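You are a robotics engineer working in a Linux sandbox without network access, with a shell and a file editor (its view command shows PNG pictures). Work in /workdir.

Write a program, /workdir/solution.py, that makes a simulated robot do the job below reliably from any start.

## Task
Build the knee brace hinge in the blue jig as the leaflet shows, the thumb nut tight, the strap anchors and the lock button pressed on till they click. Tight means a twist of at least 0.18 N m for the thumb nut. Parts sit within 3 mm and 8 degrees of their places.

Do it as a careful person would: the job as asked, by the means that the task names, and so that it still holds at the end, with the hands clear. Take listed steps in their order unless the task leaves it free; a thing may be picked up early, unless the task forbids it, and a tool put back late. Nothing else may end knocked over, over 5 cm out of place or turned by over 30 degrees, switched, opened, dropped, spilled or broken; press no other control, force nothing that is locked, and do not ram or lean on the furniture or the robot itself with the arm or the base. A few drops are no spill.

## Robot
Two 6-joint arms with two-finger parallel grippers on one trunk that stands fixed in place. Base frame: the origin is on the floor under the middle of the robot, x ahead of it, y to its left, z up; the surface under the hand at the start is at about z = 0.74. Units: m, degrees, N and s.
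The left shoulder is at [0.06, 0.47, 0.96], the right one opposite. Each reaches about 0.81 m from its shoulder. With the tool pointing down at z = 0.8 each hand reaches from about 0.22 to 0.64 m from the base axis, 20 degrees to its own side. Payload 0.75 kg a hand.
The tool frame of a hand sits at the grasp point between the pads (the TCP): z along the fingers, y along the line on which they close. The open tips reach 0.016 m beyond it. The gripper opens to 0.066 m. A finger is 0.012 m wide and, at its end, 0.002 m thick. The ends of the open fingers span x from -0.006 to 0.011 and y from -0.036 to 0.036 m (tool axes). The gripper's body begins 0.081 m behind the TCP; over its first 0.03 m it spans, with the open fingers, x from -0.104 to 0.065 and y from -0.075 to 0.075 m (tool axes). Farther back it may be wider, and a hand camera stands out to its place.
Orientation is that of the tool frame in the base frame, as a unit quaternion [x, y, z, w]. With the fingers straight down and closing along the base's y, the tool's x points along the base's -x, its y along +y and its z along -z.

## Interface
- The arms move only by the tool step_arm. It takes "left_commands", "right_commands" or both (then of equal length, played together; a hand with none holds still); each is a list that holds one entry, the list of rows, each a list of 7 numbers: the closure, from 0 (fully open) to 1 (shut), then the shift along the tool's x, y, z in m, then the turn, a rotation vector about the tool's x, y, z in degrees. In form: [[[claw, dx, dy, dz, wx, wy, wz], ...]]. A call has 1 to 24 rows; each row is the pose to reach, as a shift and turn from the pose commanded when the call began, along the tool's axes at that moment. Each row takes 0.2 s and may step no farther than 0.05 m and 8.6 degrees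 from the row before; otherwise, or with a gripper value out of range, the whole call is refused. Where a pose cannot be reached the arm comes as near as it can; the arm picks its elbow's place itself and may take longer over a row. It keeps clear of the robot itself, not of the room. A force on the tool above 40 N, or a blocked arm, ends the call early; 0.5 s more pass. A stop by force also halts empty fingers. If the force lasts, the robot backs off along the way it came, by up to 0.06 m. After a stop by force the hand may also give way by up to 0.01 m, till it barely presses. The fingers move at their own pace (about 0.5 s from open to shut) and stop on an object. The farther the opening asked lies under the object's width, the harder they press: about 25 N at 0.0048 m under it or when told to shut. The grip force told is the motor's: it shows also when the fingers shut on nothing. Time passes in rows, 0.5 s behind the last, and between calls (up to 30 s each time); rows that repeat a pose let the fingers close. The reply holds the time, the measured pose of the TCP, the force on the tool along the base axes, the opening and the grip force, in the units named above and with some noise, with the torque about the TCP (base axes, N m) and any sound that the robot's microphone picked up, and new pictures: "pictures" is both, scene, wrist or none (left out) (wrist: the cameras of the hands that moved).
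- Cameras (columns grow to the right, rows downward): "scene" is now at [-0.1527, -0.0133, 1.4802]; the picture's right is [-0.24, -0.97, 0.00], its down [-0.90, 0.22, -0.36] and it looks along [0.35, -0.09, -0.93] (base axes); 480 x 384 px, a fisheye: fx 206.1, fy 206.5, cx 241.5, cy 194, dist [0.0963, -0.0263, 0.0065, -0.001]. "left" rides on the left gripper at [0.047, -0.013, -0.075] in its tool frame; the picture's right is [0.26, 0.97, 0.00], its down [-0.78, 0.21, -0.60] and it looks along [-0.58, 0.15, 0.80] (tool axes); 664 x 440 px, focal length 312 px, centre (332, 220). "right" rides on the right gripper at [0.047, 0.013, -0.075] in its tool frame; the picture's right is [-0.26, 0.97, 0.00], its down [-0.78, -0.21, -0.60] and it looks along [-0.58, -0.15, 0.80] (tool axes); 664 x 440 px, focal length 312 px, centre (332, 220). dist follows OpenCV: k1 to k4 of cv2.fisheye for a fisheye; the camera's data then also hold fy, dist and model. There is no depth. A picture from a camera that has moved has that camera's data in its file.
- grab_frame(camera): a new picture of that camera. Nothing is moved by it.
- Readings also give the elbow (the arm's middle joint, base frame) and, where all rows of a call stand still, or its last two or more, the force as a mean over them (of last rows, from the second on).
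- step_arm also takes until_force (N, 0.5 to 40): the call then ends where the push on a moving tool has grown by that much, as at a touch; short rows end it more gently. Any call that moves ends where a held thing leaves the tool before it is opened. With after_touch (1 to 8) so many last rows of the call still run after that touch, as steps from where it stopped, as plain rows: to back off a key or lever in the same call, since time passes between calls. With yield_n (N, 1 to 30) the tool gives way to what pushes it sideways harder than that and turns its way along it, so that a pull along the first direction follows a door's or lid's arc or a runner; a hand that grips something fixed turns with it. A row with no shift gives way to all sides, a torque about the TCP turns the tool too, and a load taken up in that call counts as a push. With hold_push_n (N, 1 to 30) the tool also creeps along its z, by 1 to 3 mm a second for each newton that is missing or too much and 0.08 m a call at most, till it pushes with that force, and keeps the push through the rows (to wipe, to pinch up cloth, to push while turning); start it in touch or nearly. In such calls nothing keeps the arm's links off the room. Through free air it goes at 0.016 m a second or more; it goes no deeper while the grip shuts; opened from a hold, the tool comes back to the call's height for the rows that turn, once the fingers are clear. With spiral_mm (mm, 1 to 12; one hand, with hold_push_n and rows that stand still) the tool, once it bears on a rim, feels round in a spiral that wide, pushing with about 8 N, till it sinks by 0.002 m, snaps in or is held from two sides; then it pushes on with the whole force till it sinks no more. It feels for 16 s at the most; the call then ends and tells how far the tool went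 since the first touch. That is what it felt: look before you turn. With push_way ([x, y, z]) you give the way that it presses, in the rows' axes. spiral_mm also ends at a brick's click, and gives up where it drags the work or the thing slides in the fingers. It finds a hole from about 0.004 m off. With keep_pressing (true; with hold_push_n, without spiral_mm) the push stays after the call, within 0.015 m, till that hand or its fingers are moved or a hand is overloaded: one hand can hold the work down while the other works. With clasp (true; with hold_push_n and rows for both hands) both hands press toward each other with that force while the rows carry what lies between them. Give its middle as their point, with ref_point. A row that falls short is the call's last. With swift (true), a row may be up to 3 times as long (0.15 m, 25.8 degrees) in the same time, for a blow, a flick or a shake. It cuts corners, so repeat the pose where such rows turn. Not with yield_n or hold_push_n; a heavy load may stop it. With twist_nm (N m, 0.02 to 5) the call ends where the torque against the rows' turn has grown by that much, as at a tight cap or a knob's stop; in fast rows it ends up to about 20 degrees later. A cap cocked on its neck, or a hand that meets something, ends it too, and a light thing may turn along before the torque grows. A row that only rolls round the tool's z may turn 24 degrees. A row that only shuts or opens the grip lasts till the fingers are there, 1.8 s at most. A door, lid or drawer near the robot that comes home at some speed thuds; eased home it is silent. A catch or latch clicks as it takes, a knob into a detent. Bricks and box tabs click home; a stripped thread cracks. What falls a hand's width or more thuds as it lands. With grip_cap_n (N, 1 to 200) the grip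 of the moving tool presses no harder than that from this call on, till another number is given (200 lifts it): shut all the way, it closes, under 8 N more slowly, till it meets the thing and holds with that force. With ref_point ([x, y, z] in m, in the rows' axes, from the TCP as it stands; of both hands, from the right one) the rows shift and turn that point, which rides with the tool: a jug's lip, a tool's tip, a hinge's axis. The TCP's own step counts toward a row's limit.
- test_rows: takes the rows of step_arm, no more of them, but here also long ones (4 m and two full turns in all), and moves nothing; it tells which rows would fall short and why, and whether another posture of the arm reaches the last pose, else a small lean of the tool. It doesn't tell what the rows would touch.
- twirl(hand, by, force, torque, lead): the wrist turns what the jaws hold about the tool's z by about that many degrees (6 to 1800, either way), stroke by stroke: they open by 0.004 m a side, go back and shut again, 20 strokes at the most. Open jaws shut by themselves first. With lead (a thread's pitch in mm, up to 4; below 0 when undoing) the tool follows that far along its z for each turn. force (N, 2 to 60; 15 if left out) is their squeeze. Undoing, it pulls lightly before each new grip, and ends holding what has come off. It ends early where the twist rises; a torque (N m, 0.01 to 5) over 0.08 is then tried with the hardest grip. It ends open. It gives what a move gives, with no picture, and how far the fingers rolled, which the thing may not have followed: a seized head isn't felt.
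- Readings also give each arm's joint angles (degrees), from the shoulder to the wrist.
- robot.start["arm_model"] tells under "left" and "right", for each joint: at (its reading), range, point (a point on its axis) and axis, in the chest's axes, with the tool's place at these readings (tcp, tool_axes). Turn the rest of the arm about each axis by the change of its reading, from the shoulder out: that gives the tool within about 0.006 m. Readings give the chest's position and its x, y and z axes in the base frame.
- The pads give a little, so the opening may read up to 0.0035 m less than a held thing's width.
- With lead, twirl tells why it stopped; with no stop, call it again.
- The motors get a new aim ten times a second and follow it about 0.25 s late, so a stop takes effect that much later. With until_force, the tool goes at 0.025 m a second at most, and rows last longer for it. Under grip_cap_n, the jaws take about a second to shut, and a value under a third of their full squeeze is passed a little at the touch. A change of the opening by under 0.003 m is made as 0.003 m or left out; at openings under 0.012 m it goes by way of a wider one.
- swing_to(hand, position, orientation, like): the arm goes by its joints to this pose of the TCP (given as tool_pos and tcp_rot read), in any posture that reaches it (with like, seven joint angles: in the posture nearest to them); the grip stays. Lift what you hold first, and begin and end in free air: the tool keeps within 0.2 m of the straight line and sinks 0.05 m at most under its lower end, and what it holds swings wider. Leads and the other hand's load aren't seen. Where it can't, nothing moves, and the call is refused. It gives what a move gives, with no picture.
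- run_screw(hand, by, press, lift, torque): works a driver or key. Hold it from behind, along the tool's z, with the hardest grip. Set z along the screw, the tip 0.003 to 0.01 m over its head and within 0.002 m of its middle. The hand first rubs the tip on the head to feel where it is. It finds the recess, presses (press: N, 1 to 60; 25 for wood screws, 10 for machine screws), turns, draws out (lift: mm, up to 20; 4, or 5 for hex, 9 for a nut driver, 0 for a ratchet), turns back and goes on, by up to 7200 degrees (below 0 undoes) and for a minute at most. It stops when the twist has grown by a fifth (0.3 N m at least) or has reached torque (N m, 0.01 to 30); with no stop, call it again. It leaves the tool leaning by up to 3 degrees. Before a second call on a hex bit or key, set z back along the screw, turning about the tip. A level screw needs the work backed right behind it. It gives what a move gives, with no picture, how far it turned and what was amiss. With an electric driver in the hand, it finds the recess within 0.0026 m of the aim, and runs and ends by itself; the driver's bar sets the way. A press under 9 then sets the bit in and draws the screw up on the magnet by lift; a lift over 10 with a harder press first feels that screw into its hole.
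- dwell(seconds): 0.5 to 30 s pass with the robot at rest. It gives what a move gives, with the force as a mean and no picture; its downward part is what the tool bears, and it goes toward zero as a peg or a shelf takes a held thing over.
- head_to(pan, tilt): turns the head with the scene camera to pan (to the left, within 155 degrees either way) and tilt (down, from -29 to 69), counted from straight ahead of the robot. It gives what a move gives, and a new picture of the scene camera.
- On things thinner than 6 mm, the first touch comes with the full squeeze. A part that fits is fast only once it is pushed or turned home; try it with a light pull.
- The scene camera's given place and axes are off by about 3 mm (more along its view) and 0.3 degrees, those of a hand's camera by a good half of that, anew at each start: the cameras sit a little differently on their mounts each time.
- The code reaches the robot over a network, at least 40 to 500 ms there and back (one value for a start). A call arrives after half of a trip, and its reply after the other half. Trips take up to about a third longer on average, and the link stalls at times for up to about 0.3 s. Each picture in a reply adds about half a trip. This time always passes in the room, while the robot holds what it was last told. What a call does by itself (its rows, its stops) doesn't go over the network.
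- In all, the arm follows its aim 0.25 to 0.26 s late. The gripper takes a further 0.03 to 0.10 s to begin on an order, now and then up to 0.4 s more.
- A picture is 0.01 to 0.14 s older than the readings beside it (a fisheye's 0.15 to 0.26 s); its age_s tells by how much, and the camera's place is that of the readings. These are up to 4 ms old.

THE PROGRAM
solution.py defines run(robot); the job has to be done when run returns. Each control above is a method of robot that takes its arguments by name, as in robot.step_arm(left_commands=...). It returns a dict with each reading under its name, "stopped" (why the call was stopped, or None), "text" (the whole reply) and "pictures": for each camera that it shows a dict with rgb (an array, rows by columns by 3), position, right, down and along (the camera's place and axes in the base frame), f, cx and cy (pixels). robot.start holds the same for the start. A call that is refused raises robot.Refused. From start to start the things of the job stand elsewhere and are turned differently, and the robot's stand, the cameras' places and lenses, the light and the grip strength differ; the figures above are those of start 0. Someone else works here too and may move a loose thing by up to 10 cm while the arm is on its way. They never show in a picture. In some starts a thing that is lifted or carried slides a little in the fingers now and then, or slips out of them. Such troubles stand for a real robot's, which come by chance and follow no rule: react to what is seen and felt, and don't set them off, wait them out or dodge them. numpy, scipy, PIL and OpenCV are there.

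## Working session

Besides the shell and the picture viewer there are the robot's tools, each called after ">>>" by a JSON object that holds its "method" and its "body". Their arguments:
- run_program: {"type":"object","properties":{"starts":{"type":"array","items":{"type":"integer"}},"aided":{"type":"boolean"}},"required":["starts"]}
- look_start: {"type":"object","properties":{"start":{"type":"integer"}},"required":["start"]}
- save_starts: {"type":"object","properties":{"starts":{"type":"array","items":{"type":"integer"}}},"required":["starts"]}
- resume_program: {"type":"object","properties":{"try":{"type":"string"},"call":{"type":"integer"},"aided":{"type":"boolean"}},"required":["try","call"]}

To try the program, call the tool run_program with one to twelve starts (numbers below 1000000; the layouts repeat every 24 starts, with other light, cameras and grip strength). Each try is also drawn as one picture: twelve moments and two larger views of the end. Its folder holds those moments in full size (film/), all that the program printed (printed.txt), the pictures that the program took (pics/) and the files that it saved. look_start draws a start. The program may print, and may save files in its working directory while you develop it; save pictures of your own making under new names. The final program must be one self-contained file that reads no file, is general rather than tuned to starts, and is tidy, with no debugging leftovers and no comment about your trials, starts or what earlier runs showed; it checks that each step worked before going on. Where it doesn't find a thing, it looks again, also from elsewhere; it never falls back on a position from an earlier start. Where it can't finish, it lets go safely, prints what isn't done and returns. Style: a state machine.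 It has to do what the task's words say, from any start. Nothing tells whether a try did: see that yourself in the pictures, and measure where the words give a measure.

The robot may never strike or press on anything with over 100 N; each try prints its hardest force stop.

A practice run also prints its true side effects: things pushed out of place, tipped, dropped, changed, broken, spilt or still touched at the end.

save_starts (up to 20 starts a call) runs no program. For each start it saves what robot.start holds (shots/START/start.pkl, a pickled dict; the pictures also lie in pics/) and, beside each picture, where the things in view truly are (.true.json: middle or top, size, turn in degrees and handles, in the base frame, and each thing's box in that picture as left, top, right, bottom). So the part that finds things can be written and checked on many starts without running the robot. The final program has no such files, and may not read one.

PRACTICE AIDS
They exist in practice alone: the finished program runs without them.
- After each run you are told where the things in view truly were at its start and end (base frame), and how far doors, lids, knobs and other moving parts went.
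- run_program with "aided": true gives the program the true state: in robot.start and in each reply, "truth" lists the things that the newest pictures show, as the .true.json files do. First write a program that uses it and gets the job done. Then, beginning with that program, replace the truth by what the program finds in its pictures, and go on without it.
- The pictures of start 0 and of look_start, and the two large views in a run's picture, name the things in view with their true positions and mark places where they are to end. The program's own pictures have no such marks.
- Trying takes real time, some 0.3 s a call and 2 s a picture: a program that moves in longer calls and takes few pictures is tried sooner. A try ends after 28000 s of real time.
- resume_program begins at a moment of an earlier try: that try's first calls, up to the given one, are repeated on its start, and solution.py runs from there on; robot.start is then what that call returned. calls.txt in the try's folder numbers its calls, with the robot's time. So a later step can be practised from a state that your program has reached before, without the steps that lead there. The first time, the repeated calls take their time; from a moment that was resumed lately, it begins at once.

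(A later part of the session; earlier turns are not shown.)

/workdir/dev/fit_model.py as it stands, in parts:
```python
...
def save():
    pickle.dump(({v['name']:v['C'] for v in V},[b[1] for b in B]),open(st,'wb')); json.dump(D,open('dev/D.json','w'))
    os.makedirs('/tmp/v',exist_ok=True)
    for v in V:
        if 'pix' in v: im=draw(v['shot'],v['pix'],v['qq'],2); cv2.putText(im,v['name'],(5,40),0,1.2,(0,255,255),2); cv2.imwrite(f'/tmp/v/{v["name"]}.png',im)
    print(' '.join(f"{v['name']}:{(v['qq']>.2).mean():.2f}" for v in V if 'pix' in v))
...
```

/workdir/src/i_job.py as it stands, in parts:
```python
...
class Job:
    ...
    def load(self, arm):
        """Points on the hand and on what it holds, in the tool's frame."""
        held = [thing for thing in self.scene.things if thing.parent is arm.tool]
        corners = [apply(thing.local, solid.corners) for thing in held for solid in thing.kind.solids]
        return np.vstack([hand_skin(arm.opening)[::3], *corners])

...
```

```bash
cd /workdir; cat src/i_job.py
```

```text
# ---------------------------------------------------------------- the job

SEATED = spread(0.8 * MM, 2 * DEG, 2 * DEG, 3 * MM)
ON_TRAY = level(1.5 * MM, 2 * DEG)
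SOFT_GRIP = {"pad": 7}
PRESS_FORCES, TIGHT_TWIST, DRAG_DEPTH = (29, 33, 33), 0.3, 7 * MM
# Where a part may be set down to be taken anew: in the tray's frame, and on either side of the table.
TRAY_SPOTS = [pose(np.array(at) * MM) for at in ((0, 20, 7.3), (0, 60, 7.3), (28, 195, 18), (-26, 115, 18))]
TABLE_SPOTS = [pose([x, y * side, TABLE_Z]) for x in (0.55, 0.64) for y in (0.32, 0.41, 0.5) for side in (1, -1)]
# Where to try a part that doesn't go in: mm along and across the hand's direction.
SEARCH = ((0, 0), (-0.6, 0), (0.8, 0), (-1.5, 0), (0, 1.3), (0, -1.3), (1.7, 0), (-0.3, 0))
# Where the left hand looks for things (x, y, tilt of the hand, turn of the hand); the right one mirrors it.
VIEWS = ((0.44, 0.39, 0, 0), (0.6, 0.4, 5, 25), (0.4, 0.33, 0, 20), (0.69, 0.36, 15, 0), (0.58, 0.29, 5, -20),
         (0.77, 0.34, 22, -15), (0.45, 0.5, 0, 0), (0.72, 0.48, 18, 10), (0.68, 0.22, 20, 15), (0.46, 0.12, 0, 0))
# Where to look for a part, from where it was last seen.
AROUND = ((0, 0, 0), (-0.05, 0.06, 0), (-0.05, -0.06, 0), (0.06, 0.03, 0), (0.06, -0.03, 0))


def in_fingers(part, shift, angle):
    """Covariance for a held part that may slide by shift (mm along the tool's axes) and turn about the fingertips."""
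    about = lever(part.local[:3, 3] - GRIP_POINT)
    return about @ np.diag(np.square([*np.multiply(shift, MM), angle, angle, angle])) @ about.T


def middle_of(part):
    return underside(part.name, part.world()).mean(0)


def viewpoint(hand, x, y, tilt, swivel=0, distance=0.3):
    """The pose from which the hand's camera sees a point of the table clear of the fingers."""
    rotation = leaning(heading_to(hand, (x, y)) + swivel * DEG, tilt * DEG)
    seen = camera_mount(hand)[:3, 3] + distance * np.array([-0.38, 0.08 * SIDE[hand], 0.92])
    return pose([x, y, TABLE_Z] - rotation @ seen, rotation)


def side_view(hand, x, y, tilt, swivel):
    return viewpoint(hand, x, y * SIDE[hand], tilt, swivel * SIDE[hand])


def views_of(point, distance):
    """Ways to look at a point from above, the nearer hand's first, as (hand, pose)."""
    reach = {hand: norm(point[:2] - shoulder(hand)[:2]) for hand in HANDS}
    return [(hand, viewpoint(hand, *point[:2], np.clip((reach[hand] + 0.3 - distance - 0.46) * 90, 0, 32), swivel, distance))
            for swivel in (0, 25 * SIDE[min(HANDS, key=reach.get)]) for hand in sorted(HANDS, key=reach.get) if reach[hand] < 0.82]


def resting_pose(hand):
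    return pose([0.34, 0.43 * SIDE[hand], 0.94], leaning(-0.15 * SIDE[hand], 0))


class Job:
    """A state machine: each state is a method that returns the next one."""

    def __init__(self, robot):
        self.robot = robot
        self.scene = Scene(robot)
        self.arms = self.scene.arms
        self.placed = []
        self.part = self.plan = self.stroke = None
        self.origin = self.stopover = self.last_seen = None
        self.aside = np.zeros(3)
        self.tries = self.strokes = self.stops = self.upsets = 0
        self.twists = [0.08]
        self.struck = None

    @property
    def step(self):
        return STEPS[len(self.placed)]

    def run(self, state):
        while state:
            LOG("state", job=self, state=state)
            try:
                state = state()
            except Interrupted as interruption:
                self.struck, self.upsets = interruption.args[0], self.upsets + 1
                state = self.recover if self.upsets < 20 else self.report
            except self.robot.Refused:
                state = self.report if state == self.give_up else self.give_up

    # ------------------------------------------------------------ moving about

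    def go(self, arm, goal):
        """Travel to goal over everything, with the other arm out of the way."""
        other = self.arms[HANDS[1 - HANDS.index(arm.hand)]]
        way = np.linspace(arm.tool.world()[:2, 3], goal[:2, 3], 10)
        if np.linalg.norm(way - other.tool.world()[:2, 3], axis=1).min() < 0.38:
            self.rest(other)
        self.cross(arm, goal)

    def rest(self, arm):
        if norm(gap(arm.tool.world(), resting_pose(arm.hand))[:3]) > 0.05:
            self.cross(arm, resting_pose(arm.hand))

    def load(self, arm):
        """Points on the hand and on what it holds, in the tool's frame."""
        held = [thing for thing in self.scene.things if thing.parent is arm.tool]
        corners = [apply(thing.local, solid.corners) for thing in held for solid in thing.kind.solids]
        return np.vstack([hand_skin(arm.opening)[::3], *corners])

    def cross(self, arm, goal):
        relief, load = Relief(self.scene.standing()), self.load(arm)
        arm.travel(goal, lambda tool: relief.rise(apply(tool, load), 15) + 0.014)

    def lift(self, arm, least):
        """Go straight up until the hand and its load are clear of all that stands near."""
        arm.rise(max(least, Relief(self.scene.standing()).rise(apply(arm.tool.world(), self.load(arm)), 8) + 0.008))

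    def come_down(self, arm, goal, point, tolerance, look=lambda: True, depth=0.0):
        """Bring a point of the hand to its place at goal(), ready to sink by depth, unless a last look on the way fails."""
        for attempt in range(5):
            ways = arm.hover(goal(), depth)
            LOG("hover", arm=arm, goal=goal(), point=point())
            if attempt in (0, 2) and not look():
                return False
            lack, within = ways @ arm.lacking(goal(), point()), tolerance * (1 + 0.2 * attempt)
            near = -within < lack.min() and lack.max() < 2.3 * SLANT * GLIDE + within
            if (near or attempt == 4) and arm.glide(goal(), point(), ways) < within:
                break
        return True

    def peer(self, hand, view):
        """Take an arm to a view, with the fingers out of the way."""
        arm = self.arms[hand]
        arm.open_on_the_way(FULL_OPENING)
        self.go(arm, view)
        return arm

    def scan(self, hand, view, wanted, fallen=False):
        arm = self.peer(hand, view)
        self.scene.take_stock(arm, self.scene.photograph(arm), wanted, fallen)

    def touch(self, arm, hold, opening):
        """Set the fingertips on the part's top."""
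        def above():
            return raised(self.part.world() @ hold, 1 * MM)

        self.scene.look(self.peer(arm.hand, backed(above(), 0.03, 0.015)), self.part)
        arm.open_on_the_way(opening)
        self.come_down(arm, above, lambda: TIP_CORNER, 1.5 * MM)
        arm.sink(raised(above(), -1.5 * MM), TIP_CORNER)

    # ------------------------------------------------------------ parts and their seats

    def loose(self, name):
        return [thing for thing in self.scene.things if thing.name == name and not thing.lost and thing not in self.placed]

    def missing(self):
        names = [step.name for step in STEPS[len(self.placed):]]
        return [name for name in sorted(set(names)) for _ in range(names.count(name) - len(self.loose(name)))]

    def base(self):
        return self.scene.jig if self.step.on is None else self.placed[self.step.on]

    def guides(self):
        """The placed parts whose pins or holes the part of this step has to meet, and the top one on the post."""
        steps = [] if self.step.on is None else [self.step.on, *BAR_CUFFS.get(self.step.name, ())]
        on_post = [part for part, step in zip(self.placed, STEPS) if step.on == HUB == self.step.on]
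        return [self.placed[k] for k in steps] + on_post[-1:]

    def stir(self):
        """Whatever is touched may shift within its play."""
        for part in self.placed[HUB:HUB + 1] + self.guides():
            part.loosen(level(0.4 * MM, 0.15 * DEG) * (1 if part.parent is self.scene.jig else 0.25))

    def seat(self):
        """Where the part of this step belongs, given how the parts under it lie."""
        step, jig = self.step, self.scene.jig.world()
        base = inverse(jig) @ self.base().world()
        x, y, _ = apply(base, [step.x * MM, step.y * MM, (step.z + step.gate) * MM - base[2, 3]])
        studs = np.array([apply(inverse(jig), self.placed[k].world()[:3, 3])[:2] - [x, y] for k in BAR_CUFFS.get(step.name, ())])
        if len(studs):
            yaw = -np.mean(studs[:, 0] / studs[:, 1])
        elif step.name in ("button", "anchor"):
            yaw = yaw_of(inverse(jig) @ self.placed[THIGH_BAR if y > 0 else CALF_BAR].world())
        else:
            yaw = -y / 0.038 if step.name == "plate" else 0.0
        return jig @ pose([x, y, step.z * MM], rot_z(yaw))

    def target(self):
        """Where the part is going, turned the way in which it is to go in."""
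        if self.stopover is not None:
            return self.stopover
        seat, period = self.seat(), self.part.kind.period * DEG
        turned = yaw_of(self.plan.seat) - yaw_of(seat)
        return seat @ yawed(round(turned / period) * period if period > 90 * DEG else turned)

    def plan_for(self, part, spots):
        """How to take a part to its seat: by way of one of the spots, if there are any."""
        arms, relief = self.arms.values(), Relief(self.scene.standing(part))
        if spots:
            return plan_relay(arms, relief, part, self.seat(), self.step, spots)
        return plan_move(arms, relief, part.kind, part.world(), self.seat(), self.step)

    def over(self, height, back=0.0):
        """The hand's pose that holds the part so high over where it is going: level, or as nearly so as is within reach."""
        plan, place, hold = self.plan, shifted(self.target(), self.aside), inverse(self.part.local)
        slip = gap(place @ plan.hold, place @ hold) * [0, 0, 0, 1, 1, 0]
        tools = [nudge(place, share * slip) @ hold for share in np.linspace(0, 1, 6)]
        return backed(next((tool for tool in tools if within_reach(plan.arm, raised(tool, plan.drop))), tools[-1]), height, back)

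    def look_at_held(self, *others):
        part, arm = self.part, self.plan.arm
        if part.name in SOFT_GRIP:
            part.kind = squeezed(KINDS[part.name], arm.opening)
        return self.scene.look(arm, *others, part)

    def held_point(self):
        return self.part.local[:3, 3]

    def height(self):
        """How far the part is above where it is going."""
        return (self.part.world() - self.target())[2, 3]

    def went_in(self, step, height):
        """Tells whether the held part has gone in as far as this height. If it hasn't, it is lifted off again."""
        part, arm = self.part, self.plan.arm
        part.loosen(0.1 * part.play)
        self.stir()
        self.look_at_held()
        LOG(f"entered {height / MM:.0f} at {self.height() / MM:.1f} tilt {tilt_of(part.world()) / DEG:.1f}", arm=arm, goal=self.over(height), point=self.held_point())
        in_line = norm(gap(part.world(), self.target())[:2]) < 4 * MM and tilt_of(part.world()) < (step.askew + 2.5) * DEG
        if in_line and self.height() < height + 3.7 * MM:
            return True
        lowest = min(self.height(), -arm.lacking(self.over(0), GRIP_POINT)[2])
        arm.rise((step.gate + 12) * MM - lowest, 0.006)
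        part.loosen(0.1 * part.play)
        return False

    def insert(self, step, drop, search):
        """Lower the held part to the height drop over where it is going. Where it is held up, try a little to the side."""
        part, arm, gate = self.part, self.plan.arm, step.gate * MM

        def look():
            self.look_at_held(*self.guides())
            return True

        def enter():
            arm.creep(8 * MM)
            return self.went_in(step, gate - 6 * MM)

        def lower():
            arm.sink(self.over(drop), self.held_point())
            return self.went_in(step, drop)

        def caught_thread():
            """A nut that seemed held up may have caught the thread, and then has brought the plate up with it."""
            return part.name == "nut" and not self.scene.look(arm, self.placed[PLATE])[0]

        for along, across in search:
            self.go(arm, self.over(gate + 0.025, 0.03))
            look()
            if not within_reach(arm, self.over(drop)) or tilt_of(self.over(0) @ part.local) > step.askew * DEG:
                break
            self.aside = rot_z(heading_of(arm.tool.world())) @ [along - step.short, across, 0] * MM
            self.come_down(arm, lambda: self.over(gate + 1.5 * MM), self.held_point, step.within * MM, look, gate - drop)
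            if (gate - drop < 15 * MM or enter()) and (lower() or caught_thread() and lower()):
                return True
        return False

    def sits(self):
        off, period = gap(self.part.world(), self.seat()), self.part.kind.period * DEG
        turned = abs(wrap(yaw_of(self.part.world()) - yaw_of(self.seat()), period)) if period > 90 * DEG else 0.0
        LOG(f"sits {self.part.name} {(off[:3] / MM).round(1)} tilt {tilt_of(self.part.world()) / DEG:.1f} turned {turned / DEG:.1f}")
        return norm(off[:2]) < 3 * MM and off[2] < 1.8 * MM and tilt_of(self.part.world()) < 3 * DEG and turned < 8 * DEG

    def lose(self):
        self.part.lost, self.last_seen = True, middle_of(self.part)

    # ------------------------------------------------------------ states: finding things

    def start(self):
        for hand, arm in self.arms.items():
            self.scene.calibrate(arm, arm.shot(self.robot.start["pictures"][hand]))
            arm.swing(resting_pose(hand))
        for pan, tilt in ((0, 50), (10, 40), (-10, 60)):
            picture = self.robot.head_to(pan=pan, tilt=tilt)["pictures"]["scene"]
            jig, tray = (find_board(picture, KINDS[name].solids[0], tint) for name, tint in (("jig", 1), ("tray", -1)))
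            if jig is not None and tray is not None:
                break
        else:
            return self.give_up
        rough, play = spread(6 * MM, 0.01 * DEG, 1.2 * DEG, 0.05 * MM), spread(1.5 * MM, 0, 0.4 * DEG, 0)
        self.scene.jig, self.scene.tray = self.scene.add("jig", None, jig, rough, play), self.scene.add("tray", None, tray, rough, play)
        for name, *at in TRAY_PLACES:
            self.scene.add(name, self.scene.tray, pose(np.array(at) * MM), level(0.7 * MM, 0.3 * DEG), ON_TRAY)
        return self.survey

    def survey(self):
        """Each hand first finds its own errors by the jig and the tray, and then the loose parts on its side."""
        for hand in HANDS[::-1]:
            arm = self.arms[hand]
            for view in ((0.5, 0.14, 0, 0), (0.52, 0.18, 10, -20), (0.5, 0.1, 0, 20)):
                self.go(arm, side_view(hand, *view))
                if self.scene.photograph(arm).anchored:
                    break
            else:
                return self.give_up
            self.scan(hand, side_view(hand, *VIEWS[0]), self.missing())
        for view, hand in itertools.product(VIEWS[1:5], HANDS[::-1]):
            if self.missing():
                self.scan(hand, side_view(hand, *view), self.missing())
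        LOG(f"missing {self.missing()}")
        return self.choose

    def search(self):
        """Look for a part for this step: first about where one was last seen, then all over the table."""
        before, fallen = self.loose(self.step.name), self.last_seen is not None
        near = [view for shift in AROUND if fallen for view in views_of(self.last_seen + shift, 0.28)]
        for hand, view in near + [(hand, side_view(hand, *view)) for view in VIEWS for hand in HANDS]:
            self.scan(hand, view, [self.step.name], fallen)
            for part in self.loose(self.step.name):
                if part not in before:
                    askew = part.play is LEANING or tilt_of(part.world()) > 45 * DEG
                    for hand, view in views_of(middle_of(part), 0.19)[:2] if askew else ():
                        self.scene.look(self.peer(hand, view), part)
                    self.last_seen = None
                    return self.choose
        return self.give_up

    def choose(self):
        """Settle which part to take for this step, with which hand and by which grip."""
        if len(self.placed) == len(STEPS):
            return self.withdraw
        self.tries += 1
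        if self.tries > 7:
            return self.give_up
        for spots in ([], [self.scene.tray.world() @ spot for spot in TRAY_SPOTS], TABLE_SPOTS):
            options = [(plan, part) for part in self.loose(self.step.name) if (plan := self.plan_for(part, spots))]
            if options:
                break
        else:
            return self.drag
        self.plan, self.part = min(options, key=lambda option: option[0].cost)
        self.stopover, self.aside = self.plan.seat if spots else None, np.zeros(3)
        self.part.local = inverse(self.part.outer()) @ self.plan.start
        LOG(f"plan {self.step.name} {self.plan.arm.hand} cost {self.plan.cost:.1f} tilt {180 - tilt_of(self.plan.hold) / DEG:.0f} drop {self.plan.drop / MM:.1f} relay {bool(spots)} width {self.plan.width / MM:.0f} skew {self.plan.skew / DEG:.0f}")
        return self.pick

    # ------------------------------------------------------------ states: moving a part

    def drag(self):
        """Slide a part that lies too far out, or too close to other things, to where it can be taken."""
        for part in self.loose(self.step.name):
            if part.parent is None and (drag := plan_drag(self.arms.values(), Relief(self.scene.standing(part)), part)):
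                self.part, arm = part, drag.arm
                LOG(f"drag {arm.hand} {(drag.shift / MM).round()} cost {drag.cost:.1f} tilt {180 - tilt_of(drag.hold) / DEG:.0f}")
                self.touch(arm, drag.hold, 0)
                pressed = raised(arm.tool.world(), -DRAG_DEPTH)
                arm.follow(arm.line((pressed, 0.003), (shifted(pressed, drag.shift), 0.008)), free=False)
                LOG("dragged", arm=arm, goal=shifted(part.world(), drag.shift) @ drag.hold, point=TIP_CORNER)
                part.put(None, shifted(part.world(), drag.shift), part.play, part.play)
                self.lose()
                self.lift(arm, 0.03)
                break
        return self.search

    def pick(self):
        part, plan, arm = self.part, self.plan, self.plan.arm

        def grasp(up=0.0, back=0.0):
            return backed(part.world() @ yawed(plan.skew) @ plan.hold, up, back)

        def in_place():
            part.lost = not self.scene.look(arm, part)[0]
            moved = gap(part.world(), plan.start)
            return not part.lost and norm(moved[:3]) < 0.01 and norm(moved[3:]) < 10 * DEG

        arm.open_on_the_way(plan.opening)
        self.go(arm, grasp(0.055, 0.035))
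        if not (in_place() and self.come_down(arm, grasp, lambda: GRIP_POINT, 1.2 * MM, in_place)):
            self.last_seen = middle_of(part)
            return self.search if part.lost else self.choose
        arm.sink(grasp(-plan.deeper), GRIP_POINT)
        LOG("grasp", arm=arm, goal=grasp())
        arm.grip(0, grip_cap_n=SOFT_GRIP.get(part.name, 200))
        LOG(f"  opening {arm.opening / MM:.1f} of {plan.width / MM:.0f}")
        arm.held_width = plan.width * (0.7 if part.name in SOFT_GRIP else 1)
        if not arm.holds() or arm.opening > plan.width + 2 * MM + abs(plan.skew) * 0.015:
            arm.grip(plan.opening)
            self.lift(arm, 0.03)
            part.loosen(part.play)
            return self.choose
        self.origin = part.world()
        part.local = part.local @ yawed(plan.skew)
        part.hand_over(arm.tool)
        part.play = in_fingers(part, (2.5, 1.5, 2.5), 5 * DEG)
        part.loosen(in_fingers(part, (0.4, 1.5, 0.4), 0.7 * DEG) + part.play * abs(plan.skew) * 3)
        across = lever(GRIP_POINT - inverse(plan.hold)[:3, 3])[1] / (0.3 * MM)
        self.scene.belief.absorb(arm.tool, part, Fit(inverse(plan.hold), np.outer(across, across), np.zeros(6), 1, 1))
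        self.lift(arm, 0.03)
        return self.place if self.stopover is None else self.set_down

    def set_down(self):
        """Leave the part at the stopover, on its peg if it has one there, to be taken anew."""
        part, plan, arm = self.part, self.plan, self.plan.arm
        gate = max(0.0, Relief(self.scene.standing()).rise(self.stopover[None, :3, 3], 0))
        if not self.insert(self.step._replace(gate=gate / MM, within=1.2, askew=45), 0, SEARCH[:3]):
            self.come_down(arm, lambda: self.over(gate + 1.5 * MM), self.held_point, 2 * MM)
            arm.sink(self.over(0), self.held_point())
        arm.grip(plan.width + 2 * LET_GO)
        part.put(None, self.stopover, level(2 * MM, 3 * DEG), LOOSE)
        self.lift(arm, 0.03)
        return self.choose

    def place(self):
        """Put the part in its seat. If it won't go in, it goes back to where it came from for a new grip."""
        if self.insert(self.step, self.plan.drop, SEARCH):
            return self.release
        self.stopover = self.origin
        return self.set_down

    def release(self):
        part, plan, arm, base = self.part, self.plan, self.plan.arm, self.base()
        arm.grip(plan.width + 2 * LET_GO)
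        play = 0.7 * MM if base is self.scene.jig else 0.35 * MM
        part.put(base, inverse(base.world()) @ self.target(), spread(play, 0.3 * DEG, 1.2 * DEG, 0.3 * MM), SEATED)
        self.stir()
        self.lift(arm, 0.02)
        arm.open_on_the_way(FULL_OPENING)
        return self.check

    def check(self):
        """See that the part sits in its seat; if it doesn't, it is taken anew."""
        part, arm = self.part, self.plan.arm
        views = [(arm.hand, backed(arm.tool.world(), 0.015, 0.04))] + views_of(part.world()[:3, 3], 0.22)
        seen = False
        for hand, view in views:
            if self.scene.look(self.peer(hand, view), part, *self.guides())[0]:
                if self.sits():
                    return self.reach_nut if part.name == "nut" else self.press if self.step.home else self.next_step
                seen = True
        if seen:
            return self.choose
        self.lose()
        return self.search

    def next_step(self):
        self.placed.append(self.part)
        self.tries = 0
        return self.choose

    # ------------------------------------------------------------ states: screwing and pressing home

    def stroke_start(self):
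        return shifted(self.stroke.hold, self.part.world()[:3, 3])

    def reach_nut(self):
        nut = self.part
        self.stroke = plan_stroke(self.arms.values(), Relief(self.scene.standing(nut)), raised(self.seat(), -self.step.home * MM))
        arm = self.stroke.arm
        LOG(f"stroke {arm.hand} {self.stroke.angle / DEG:.0f}")
        arm.open_on_the_way(NUT_OPENING)
        self.go(arm, backed(self.stroke_start(), 0.04, 0.02))
        self.scene.look(arm, nut)
        self.come_down(arm, self.stroke_start, lambda: GRIP_POINT, 2 * MM)
        return self.screw

    def wind(self, start, centre, pieces):
        """Grip the nut and turn it through a stroke, piece by piece. Tells whether the twist rose to tight on the way."""
        arm, angle = self.stroke.arm, self.stroke.angle / pieces
        arm.open_on_the_way(0)
        for k in range(1, pieces + 1):
            end = raised(swivelled(start, centre, -k * angle), -1.5 * MM * k / pieces)
            arm.swivel(end, centre, -angle, free=False, fingers_first=k == 1, grip_cap_n=200)
            LOG(f"turned {k}/{pieces} twist {arm.twist(centre):.2f}", arm=arm, goal=end)
            if arm.twist(centre) > np.median(self.twists) + TIGHT_TWIST:
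                arm.slide(arm.tool.world(), free=False)
                return True
            self.twists.append(arm.twist(centre))
        return False

    def screw(self):
        """One stroke. The nut is tight when it is down and two strokes in a row end on the twist."""
        nut, arm = self.part, self.stroke.arm
        centre, start, heading = nut.world()[:3, 3], self.stroke_start(), heading_of(arm.tool.world())
        left = self.height() + self.step.home * MM
        tight = self.wind(start, centre, int(self.stroke.angle / ((13 if left < 1.1 * MM or self.stops else 45) * DEG)) + 1)
        turned, gripped = wrap(heading - heading_of(arm.tool.world())), arm.opening > 0.03
        self.strokes, self.stops = self.strokes + 1, self.stops + 1 if tight and gripped and left < 2.2 * MM else 0
        arm.open_on_the_way(NUT_OPENING)
        arm.swivel(start, centre, turned, fingers_first=True)
        nut.local = nut.local @ yawed(-turned)
        nut.loosen(spread(0.1 * MM, 0.1 * DEG, 8 * DEG, 0.4 * MM))
        self.placed[HUB].loosen(level(0.4 * MM, 0))
        seen = self.scene.look(arm, nut)[0]
        LOG(f"stroke {self.strokes} turned {turned / DEG:.0f} tight {tight} height {self.height() / MM:.1f}", arm=arm, goal=self.stroke_start())
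        worn_out = self.strokes * max(self.stroke.angle, 30 * DEG) > 24 * np.pi
        if self.stops < 2 and (seen or gripped) and not worn_out:
            return self.screw
        self.lift(arm, 0.03)
        for part in self.placed:
            part.loosen(level(0.4 * MM, 0.5 * DEG))
        return self.next_step if self.stops >= 2 else self.give_up if worn_out else self.check

    def press(self):
        """Set the fingertips on the part and press until it clicks."""
        part = self.part
        press = plan_press(self.arms.values(), Relief(self.scene.standing(part)), part.world())
        if press is None:
            return self.give_up
        arm = press.arm
        for force in PRESS_FORCES:
            self.touch(arm, press.hold, PRESS_OPENING)
            arm.creep(35 * MM, force, arm.giving_way())
            LOG(f"pressed {arm.hand} {180 - tilt_of(press.hold) / DEG:.0f}", arm=arm, goal=part.world() @ press.hold, point=TIP_CORNER)
            clicked = arm.heard("click", "snap")
            arm.rise(0.025)
            part.loosen(spread(0.3 * MM, 0.3 * DEG, 1 * DEG, 1.5 * MM))
            self.scene.look(arm, part)
            LOG(f"clicked {clicked} height {self.height() / MM:.1f}")
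            if clicked or self.height() < (0.6 - self.step.home) * MM:
                return self.next_step
        return self.give_up

    # ------------------------------------------------------------ states: trouble, and the end

    def recover(self):
        """After a stop or a slip: get the hand clear, and go on with what it still holds."""
        part, arm = self.part, self.struck
        carried = part is not None and part.parent is arm.tool
        arm.send([arm.command] * 2) if carried and arm.holds() else arm.grip(min(FULL_OPENING, max(arm.opening + 2 * LET_GO, 0.02)))
        if carried and arm.held_width and not arm.flipped():
            part.loosen(part.play)
            self.lift(arm, 0.02)
            return self.place if self.stopover is None else self.set_down
        if carried:
            self.lose()
            part.put(None, self.origin, level(2 * MM, 3 * DEG), LOOSE)
            part.lost = True
        self.lift(arm, 0.03)
        if arm.flipped():
            arm.rise(0.1)
            arm.swing(resting_pose(arm.hand))
        if part is None:
            return self.survey
        return self.search if carried else self.check if part.parent is self.base() else self.choose

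    def give_up(self):
        """Let go safely: what is held goes back to where it was taken from."""
        if self.part is not None and isinstance(self.part.parent, Tool):
            self.stopover = self.origin
            self.set_down()
        return self.withdraw

    def withdraw(self):
        for arm in self.arms.values():
            self.rest(arm)
        return self.report

    def report(self):
        left = [step.name for step in STEPS[len(self.placed):]]
        print("Not done: " + ", ".join(left) if left else "The hinge is built.")


def run(robot):
    job = Job(robot)
    job.run(job.start)
```

```bash
cd /workdir; ls runs/030_start42/pics/*.png | xargs -n1 basename | tr '\n' ' '; echo; ls runs/030_start42/film; cat runs/030_start42/printed.txt | head -60; grep -n "swivel" -A28 src/f_arm.py | sed -n 1,70p
```

```text
000_left.png 000_right.png 000_scene.png 003_scene.png 005_right.png 008_right.png 011_left.png 013_left.png 016_right.png 018_left.png 021_right.png 023_left.png 026_right.png 030_left.png 033_left.png 046_left.png 048_left.png 053_left.png 057_left.png 060_left.png 062_left.png 073_left.png 076_left.png 080_left.png 085_left.png 089_right.png 091_right.png 103_right.png 106_right.png 113_right.png 118_right.png 120_right.png 123_right.png 133_right.png 135_right.png 142_right.png 147_right.png 149_left.png 152_left.png 161_left.png 163_left.png 170_left.png 174_left.png 178_left.png 180_left.png 187_left.png 189_left.png 194_left.png 197_left.png 202_left.png 204_left.png 206_left.png 214_left.png 216_left.png 224_left.png 226_left.png 231_left.png 234_left.png 236_left.png 245_left.png 247_left.png 253_left.png 257_left.png 261_left.png 263_left.png 265_left.png 273_left.png 275_left.png 283_left.png 285_left.png 289_left.png 294_right.png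 296_right.png 305_right.png 308_right.png 312_right.png 315_right.png 319_right.png 323_left.png 325_left.png 332_left.png 334_left.png 342_left.png 344_left.png 348_left.png 352_right.png 354_right.png 362_right.png 364_right.png 368_right.png 371_right.png 375_right.png 379_left.png 381_left.png 388_left.png 390_left.png 395_left.png 397_left.png 402_left.png 404_left.png 406_left.png 412_left.png 414_left.png 418_left.png 420_left.png 425_left.png 427_right.png 429_right.png 436_right.png 438_right.png 447_right.png 456_right.png 460_right.png 464_left.png 474_left.png 478_left.png 482_left.png 487_left.png 491_left.png 495_left.png 499_left.png 504_left.png 508_left.png 512_left.png 516_left.png 521_left.png 525_left.png 529_left.png 533_left.png 537_left.png 542_left.png 546_left.png 550_left.png 554_left.png 558_left.png 563_left.png 567_left.png 571_left.png 575_left.png 579_left.png 588_left.png 596_left.png 604_left.png 613_left.png 621_left.png 625_left.png 629_right.png 631_right.png 638_right.png 640_right.png 645_right.png 651_left.png 653_left.png 661_left.png 663_left.png 669_left.png 673_left.png 676_left.png 686_left.png 688_left.png 690_left.png 697_left.png 699_left.png 706_left.png 710_left.png 712_left.png 722_left.png 724_left.png 726_left.png 734_left.png 736_left.png 742_left.png 746_left.png 748_left.png 758_left.png 761_right.png 763_right.png 771_right.png 773_right.png 780_right.png 784_right.png 786_right.png 796_right.png 798_right.png 800_right.png 809_right.png 811_right.png 817_right.png 821_right.png 823_right.png 832_right.png 
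00_0s.png
01_41s.png
02_95s.png
03_137s.png
04_195s.png
05_279s.png
06_427s.png
07_591s.png
08_731s.png
09_857s.png
10_1059s.png
11_1212s.png
The hinge is built.
154:    def swivel(self, goal, centre, angle, **options):
155-        """Swivel the hand by angle about the upright through centre so as to end at goal."""
156:        start = gap(self.tool.world(), swivelled(goal, centre, -angle))
157-        shares = np.linspace(0, 1, int(abs(angle) / (7.6 * DEG)) + 2)[1:]
158:        tools = [nudge(swivelled(goal, centre, (share - 1) * angle), start * (1 - share)) for share in shares]
159-        self.follow([self.tool.joints(tool) for tool in tools], **options)
160-
161-    def twist(self, centre):
162-        """The torque on the hand about the upright through centre."""
163-        arm = self.tool.world()[:3, 3] - centre
164-        return self.reply[self.hand + "_ft_torque"][2] + np.cross(arm, self.reply[self.hand + "_force"])[2]
165-
166-    def inlet(self, goal, depth):
167-        """Two level ways along which the hand can close in on goal, and then sink by depth, with no joint having to turn back."""
168-        q = self.tool.joints(goal)
169-        slopes = forward(self.hand, q)[1]
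170-        rates, levers = np.linalg.pinv(slopes, 0.003)[:, :3], np.linalg.norm(slopes[:2], axis=0)
171-
172-        def turning_back(ways):
173-            glides = (DOWN + SLANT * np.array([[1, 1], [0, 0], [2, 0], [0, 2], [2, 2]]) @ ways) * GLIDE
174-            moves = np.vstack([glides] + [DOWN * depth] * 3) @ rates.T
175-            return (np.clip(-np.sign(moves[0]) * moves, 0, 2 * Slack.USUAL[:, 2]) @ levers).sum()
176-
177-        return min((rot_z(-SIDE[self.hand] * q[0]).T[:2] * np.array(signs)[:, None] for signs in SIGNS), key=turning_back)
178-
179-    def hover(self, goal, depth):
180-        """Come to rest on the slanting way down to goal, with every joint's friction taken up. Gives the inlet."""
181-        ways = self.inlet(goal, depth)
182-        back = -(DOWN + SLANT * ways.sum(0)) * GLIDE
183-        self.follow(self.line((shifted(goal, 2.2 * back), 0.013), (shifted(goal, back), 0.005)))
184-        return ways
185-
186-    def lacking(self, goal, point):
```

View /workdir/runs/030_start42/film.png

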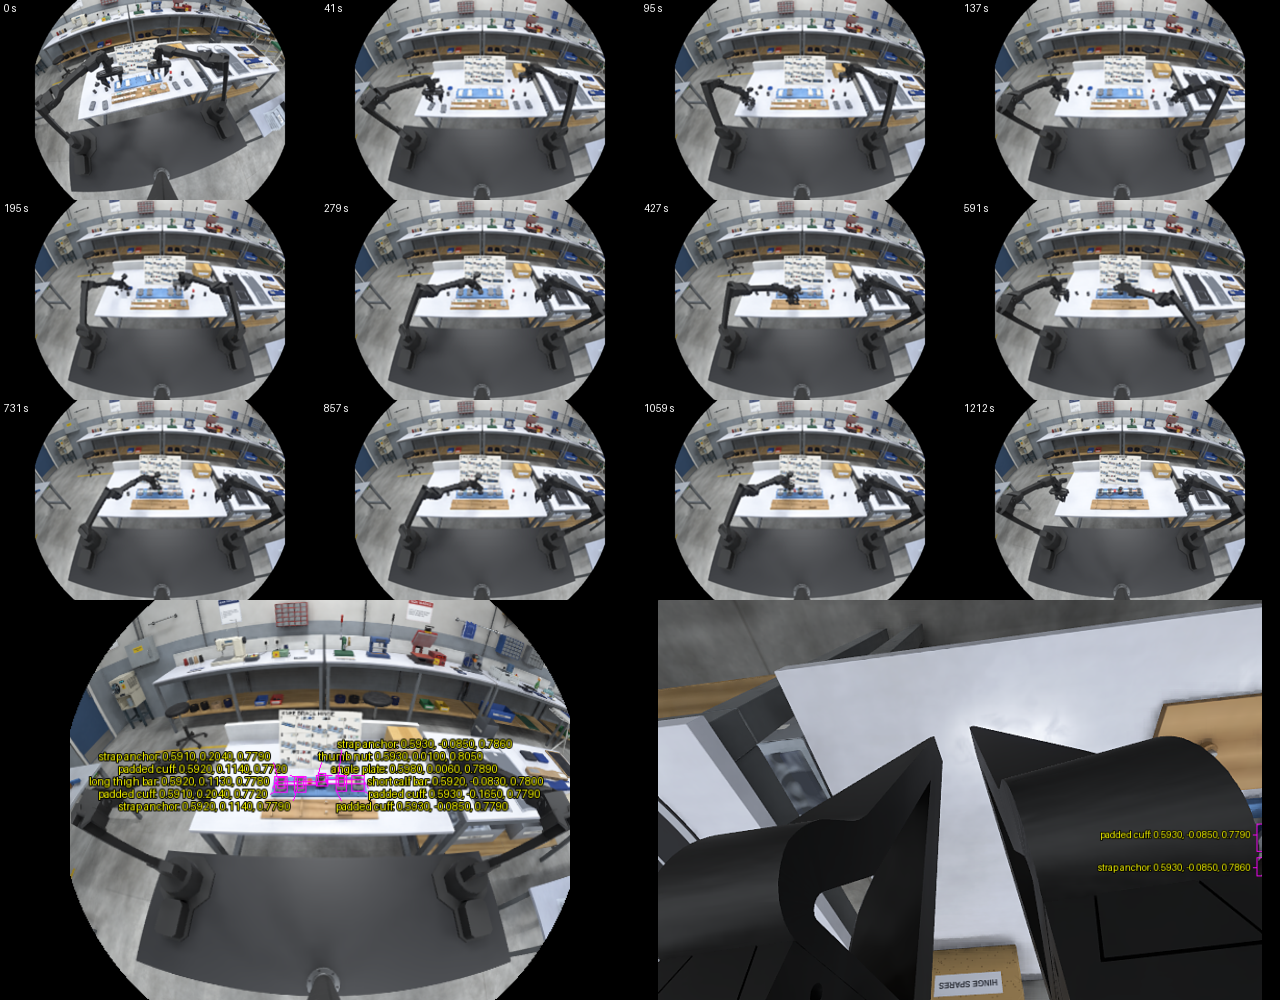

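```bash
cd /workdir; cat dev/zoom.py; cat > /tmp/mont.py <<'E'
import sys,json,glob,os
import numpy as np, cv2
from PIL import Image, ImageDraw
run=sys.argv[1]; out=sys.argv[2]; ids=sys.argv[3].split(','); half=int(sys.argv[4]) if len(sys.argv)>4 else 130
P=np.array([float(v) for v in (sys.argv[5] if len(sys.argv)>5 else '0.592,0.01,0.79').split(',')])
tiles=[]
for i in ids:
    f=glob.glob(f'runs/{run}/pics/{int(i):03d}_*.png')
    if not f: continue
    f=f[0]; j=json.load(open(f[:-4]+'.json'))
    im=Image.open(f).convert('RGB')
    d=P-np.array(j['position']); z=d@np.array(j['along'])
    u=j['cx']+j['f']*(d@np.array(j['right']))/z; v=j['cy']+j['f']*(d@np.array(j['down']))/z
    h=half*0.11/z
    t=im.crop((int(u-h),int(v-h),int(u+h),int(v+h))).resize((320,320),Image.LANCZOS).rotate(180)
    ImageDraw.Draw(t).text((4,4),os.path.basename(f),fill=(255,255,0))
    tiles.append(t)
n=4 if len(tiles)<=16 else 5
W=Image.new('RGB',(320*n,320*((len(tiles)+n-1)//n)))
for k,t in enumerate(tiles): W.paste(t,(320*(k%n),320*(k//n)))
W.save(out)
E
python3 /tmp/mont.py 030_start42 /tmp/m1.png 375,425,456,460,464,474,499,537,571,579,588,596,604,613,621,625 170
```

```text
"""zoom.py run cols scale x0 y0 x1 y1 n... (raw=1 env for plain pictures) -> /tmp/a.png"""
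import sys,glob,cv2,numpy as np
r=glob.glob(f'/workdir/runs/{sys.argv[1]}*')[0] if not sys.argv[1].startswith('/') else sys.argv[1]
cols=int(sys.argv[2]); s=float(sys.argv[3]); x0,y0,x1,y1=map(int,sys.argv[4:8]); ims=[]
for n in sys.argv[8:]:
    im=cv2.imread(f'{r}/ov/{int(n):03d}.jpg')
    if im is None: continue
    im=cv2.resize(im[y0:y1,x0:x1],None,fx=s,fy=s,interpolation=cv2.INTER_CUBIC); cv2.putText(im,n,(4,16),0,.6,(0,255,255),2); ims.append(im)
while len(ims)%cols: ims.append(ims[0]*0)
cv2.imwrite('/tmp/a.png',np.vstack([np.hstack(ims[i:i+cols]) for i in range(0,len(ims),cols)]))
```

View /tmp/m1.png

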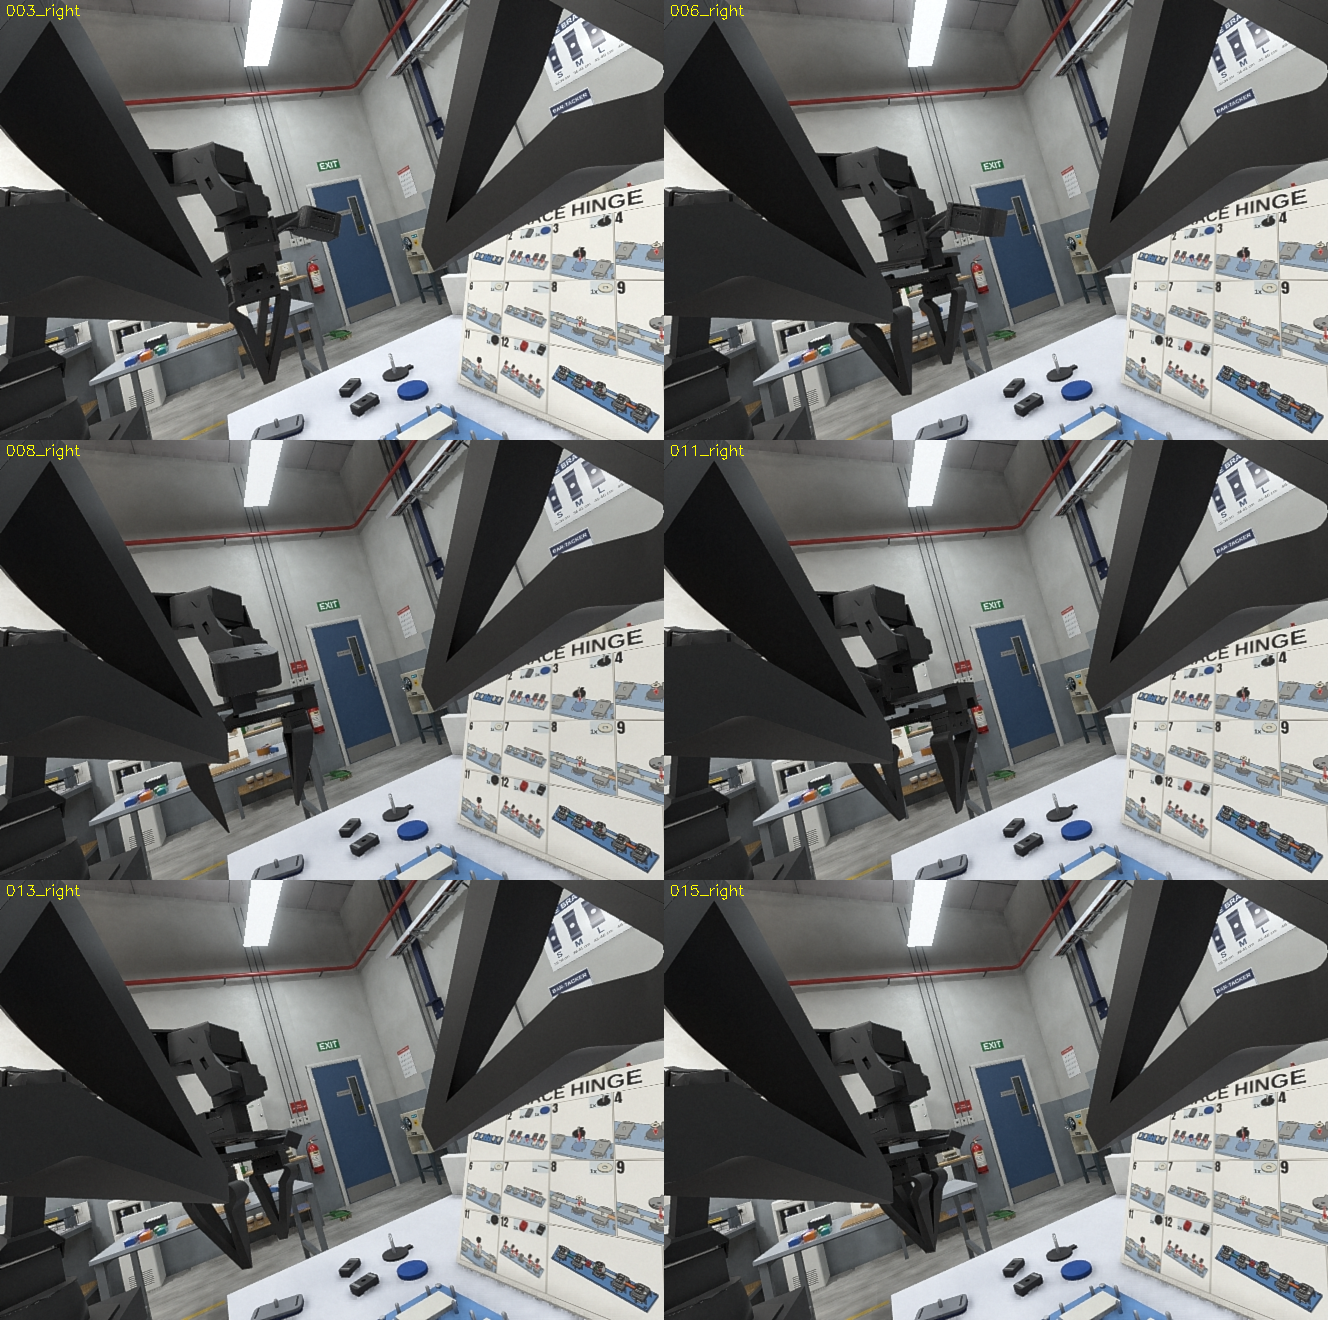

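```bash
cd /workdir; python3 /tmp/mont.py 030_start42 /tmp/m1.png 447,456,460,464,474,478,482,487,491,495,499,504 150;  ls runs/030_start20/pics/*.png | xargs -n1 basename | tr '\n' ' ' | sed 's/.png//g;s/_left/L/g;s/_right/R/g' | cut -c 400-; sed -n 400,450p runs/030_start42/calls.txt | tr '\n' ';'; grep -n "plate\|nut" src/b_models.py
```

```text
 330L 332L 340L 342L 349L 353L 356L 360L 364R 366R 382R 384R 390R 392R 396R 399L 401L 411L 413L 418L 420L 424L 426L 428L 435L 437L 441L 443L 447L 451R 453R 459R 461R 467R 471R 475L 486L 492L 497L 502L 507L 513L 518L 523L 529L 534L 539L 544L 550L 555L 560L 566L 571L 576L 581L 587L 592L 602L 612L 623L 627L 631L 634R 636R 645R 647R 652R 657L 659L 661L 670L 672L 679L 683L 685L 695L 697L 699L 708L 710L 719L 724L 726L 735L 737L 739L 747L 749L 753L 757L 759L 769L 772R 774R 781R 783R 790R 794R 797R 809R 811R 813R 822R 824R 830R 833R 835R 845R 861R 865R 867R 875R 
400 596.8 s step_arm;401 598.8 s step_arm;402 598.9 s grab_frame;403 600.1 s step_arm;404 601.1 s step_arm;405 601.9 s step_arm;406 603.9 s step_arm;407 604.9 s step_arm;408 605.9 s step_arm;409 607.1 s step_arm;410 608.1 s step_arm;411 608.2 s grab_frame;412 609.5 s step_arm;413 611.0 s step_arm;414 613.4 s step_arm;415 613.5 s grab_frame;416 619.6 s step_arm;417 624.8 s step_arm;418 624.9 s grab_frame;419 627.2 s step_arm;420 628.2 s step_arm;421 629.2 s step_arm;422 630.3 s step_arm;423 631.3 s step_arm;424 632.3 s step_arm;425 634.7 s step_arm;426 636.7 s step_arm;427 639.9 s step_arm;428 640.0 s grab_frame;429 642.5 s step_arm;430 644.5 s step_arm;431 647.9 s step_arm;432 648.0 s grab_frame;433 650.6 s step_arm;434 652.8 s step_arm;435 656.3 s step_arm;436 656.4 s grab_frame;437 658.9 s step_arm;438 661.0 s step_arm;439 664.4 s step_arm;440 664.5 s grab_frame;441 667.7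 s step_arm;442 669.7 s step_arm;443 673.1 s step_arm;444 673.2 s grab_frame;445 676.4 s step_arm;446 678.4 s step_arm;447 681.9 s step_arm;448 682.0 s grab_frame;449 685.2 s step_arm;450 687.2 s step_arm;57:def plate_solids():
73:def nut_solids():
118:    "plate": Kind(plate_solids(), 360, [(way, 0, 0, 4.5, 58) for way in range(-66, 67, 6)]),
121:    "nut": Kind(nut_solids(), 30, [(15, 0, 0, 19, 35)]),
126:FALLEN = {"green pin": [(83, 0)], "red pin": [(83, 0)], "nut": [(90, 15), (180, 0)], "button": [(90, 0)], "anchor": [(90, 0)]}
136:    ("plate", -4.8, -200, 18), ("green pin", -28.5, -80.8, 8), ("red pin", -28.5, -122.8, 8),
```

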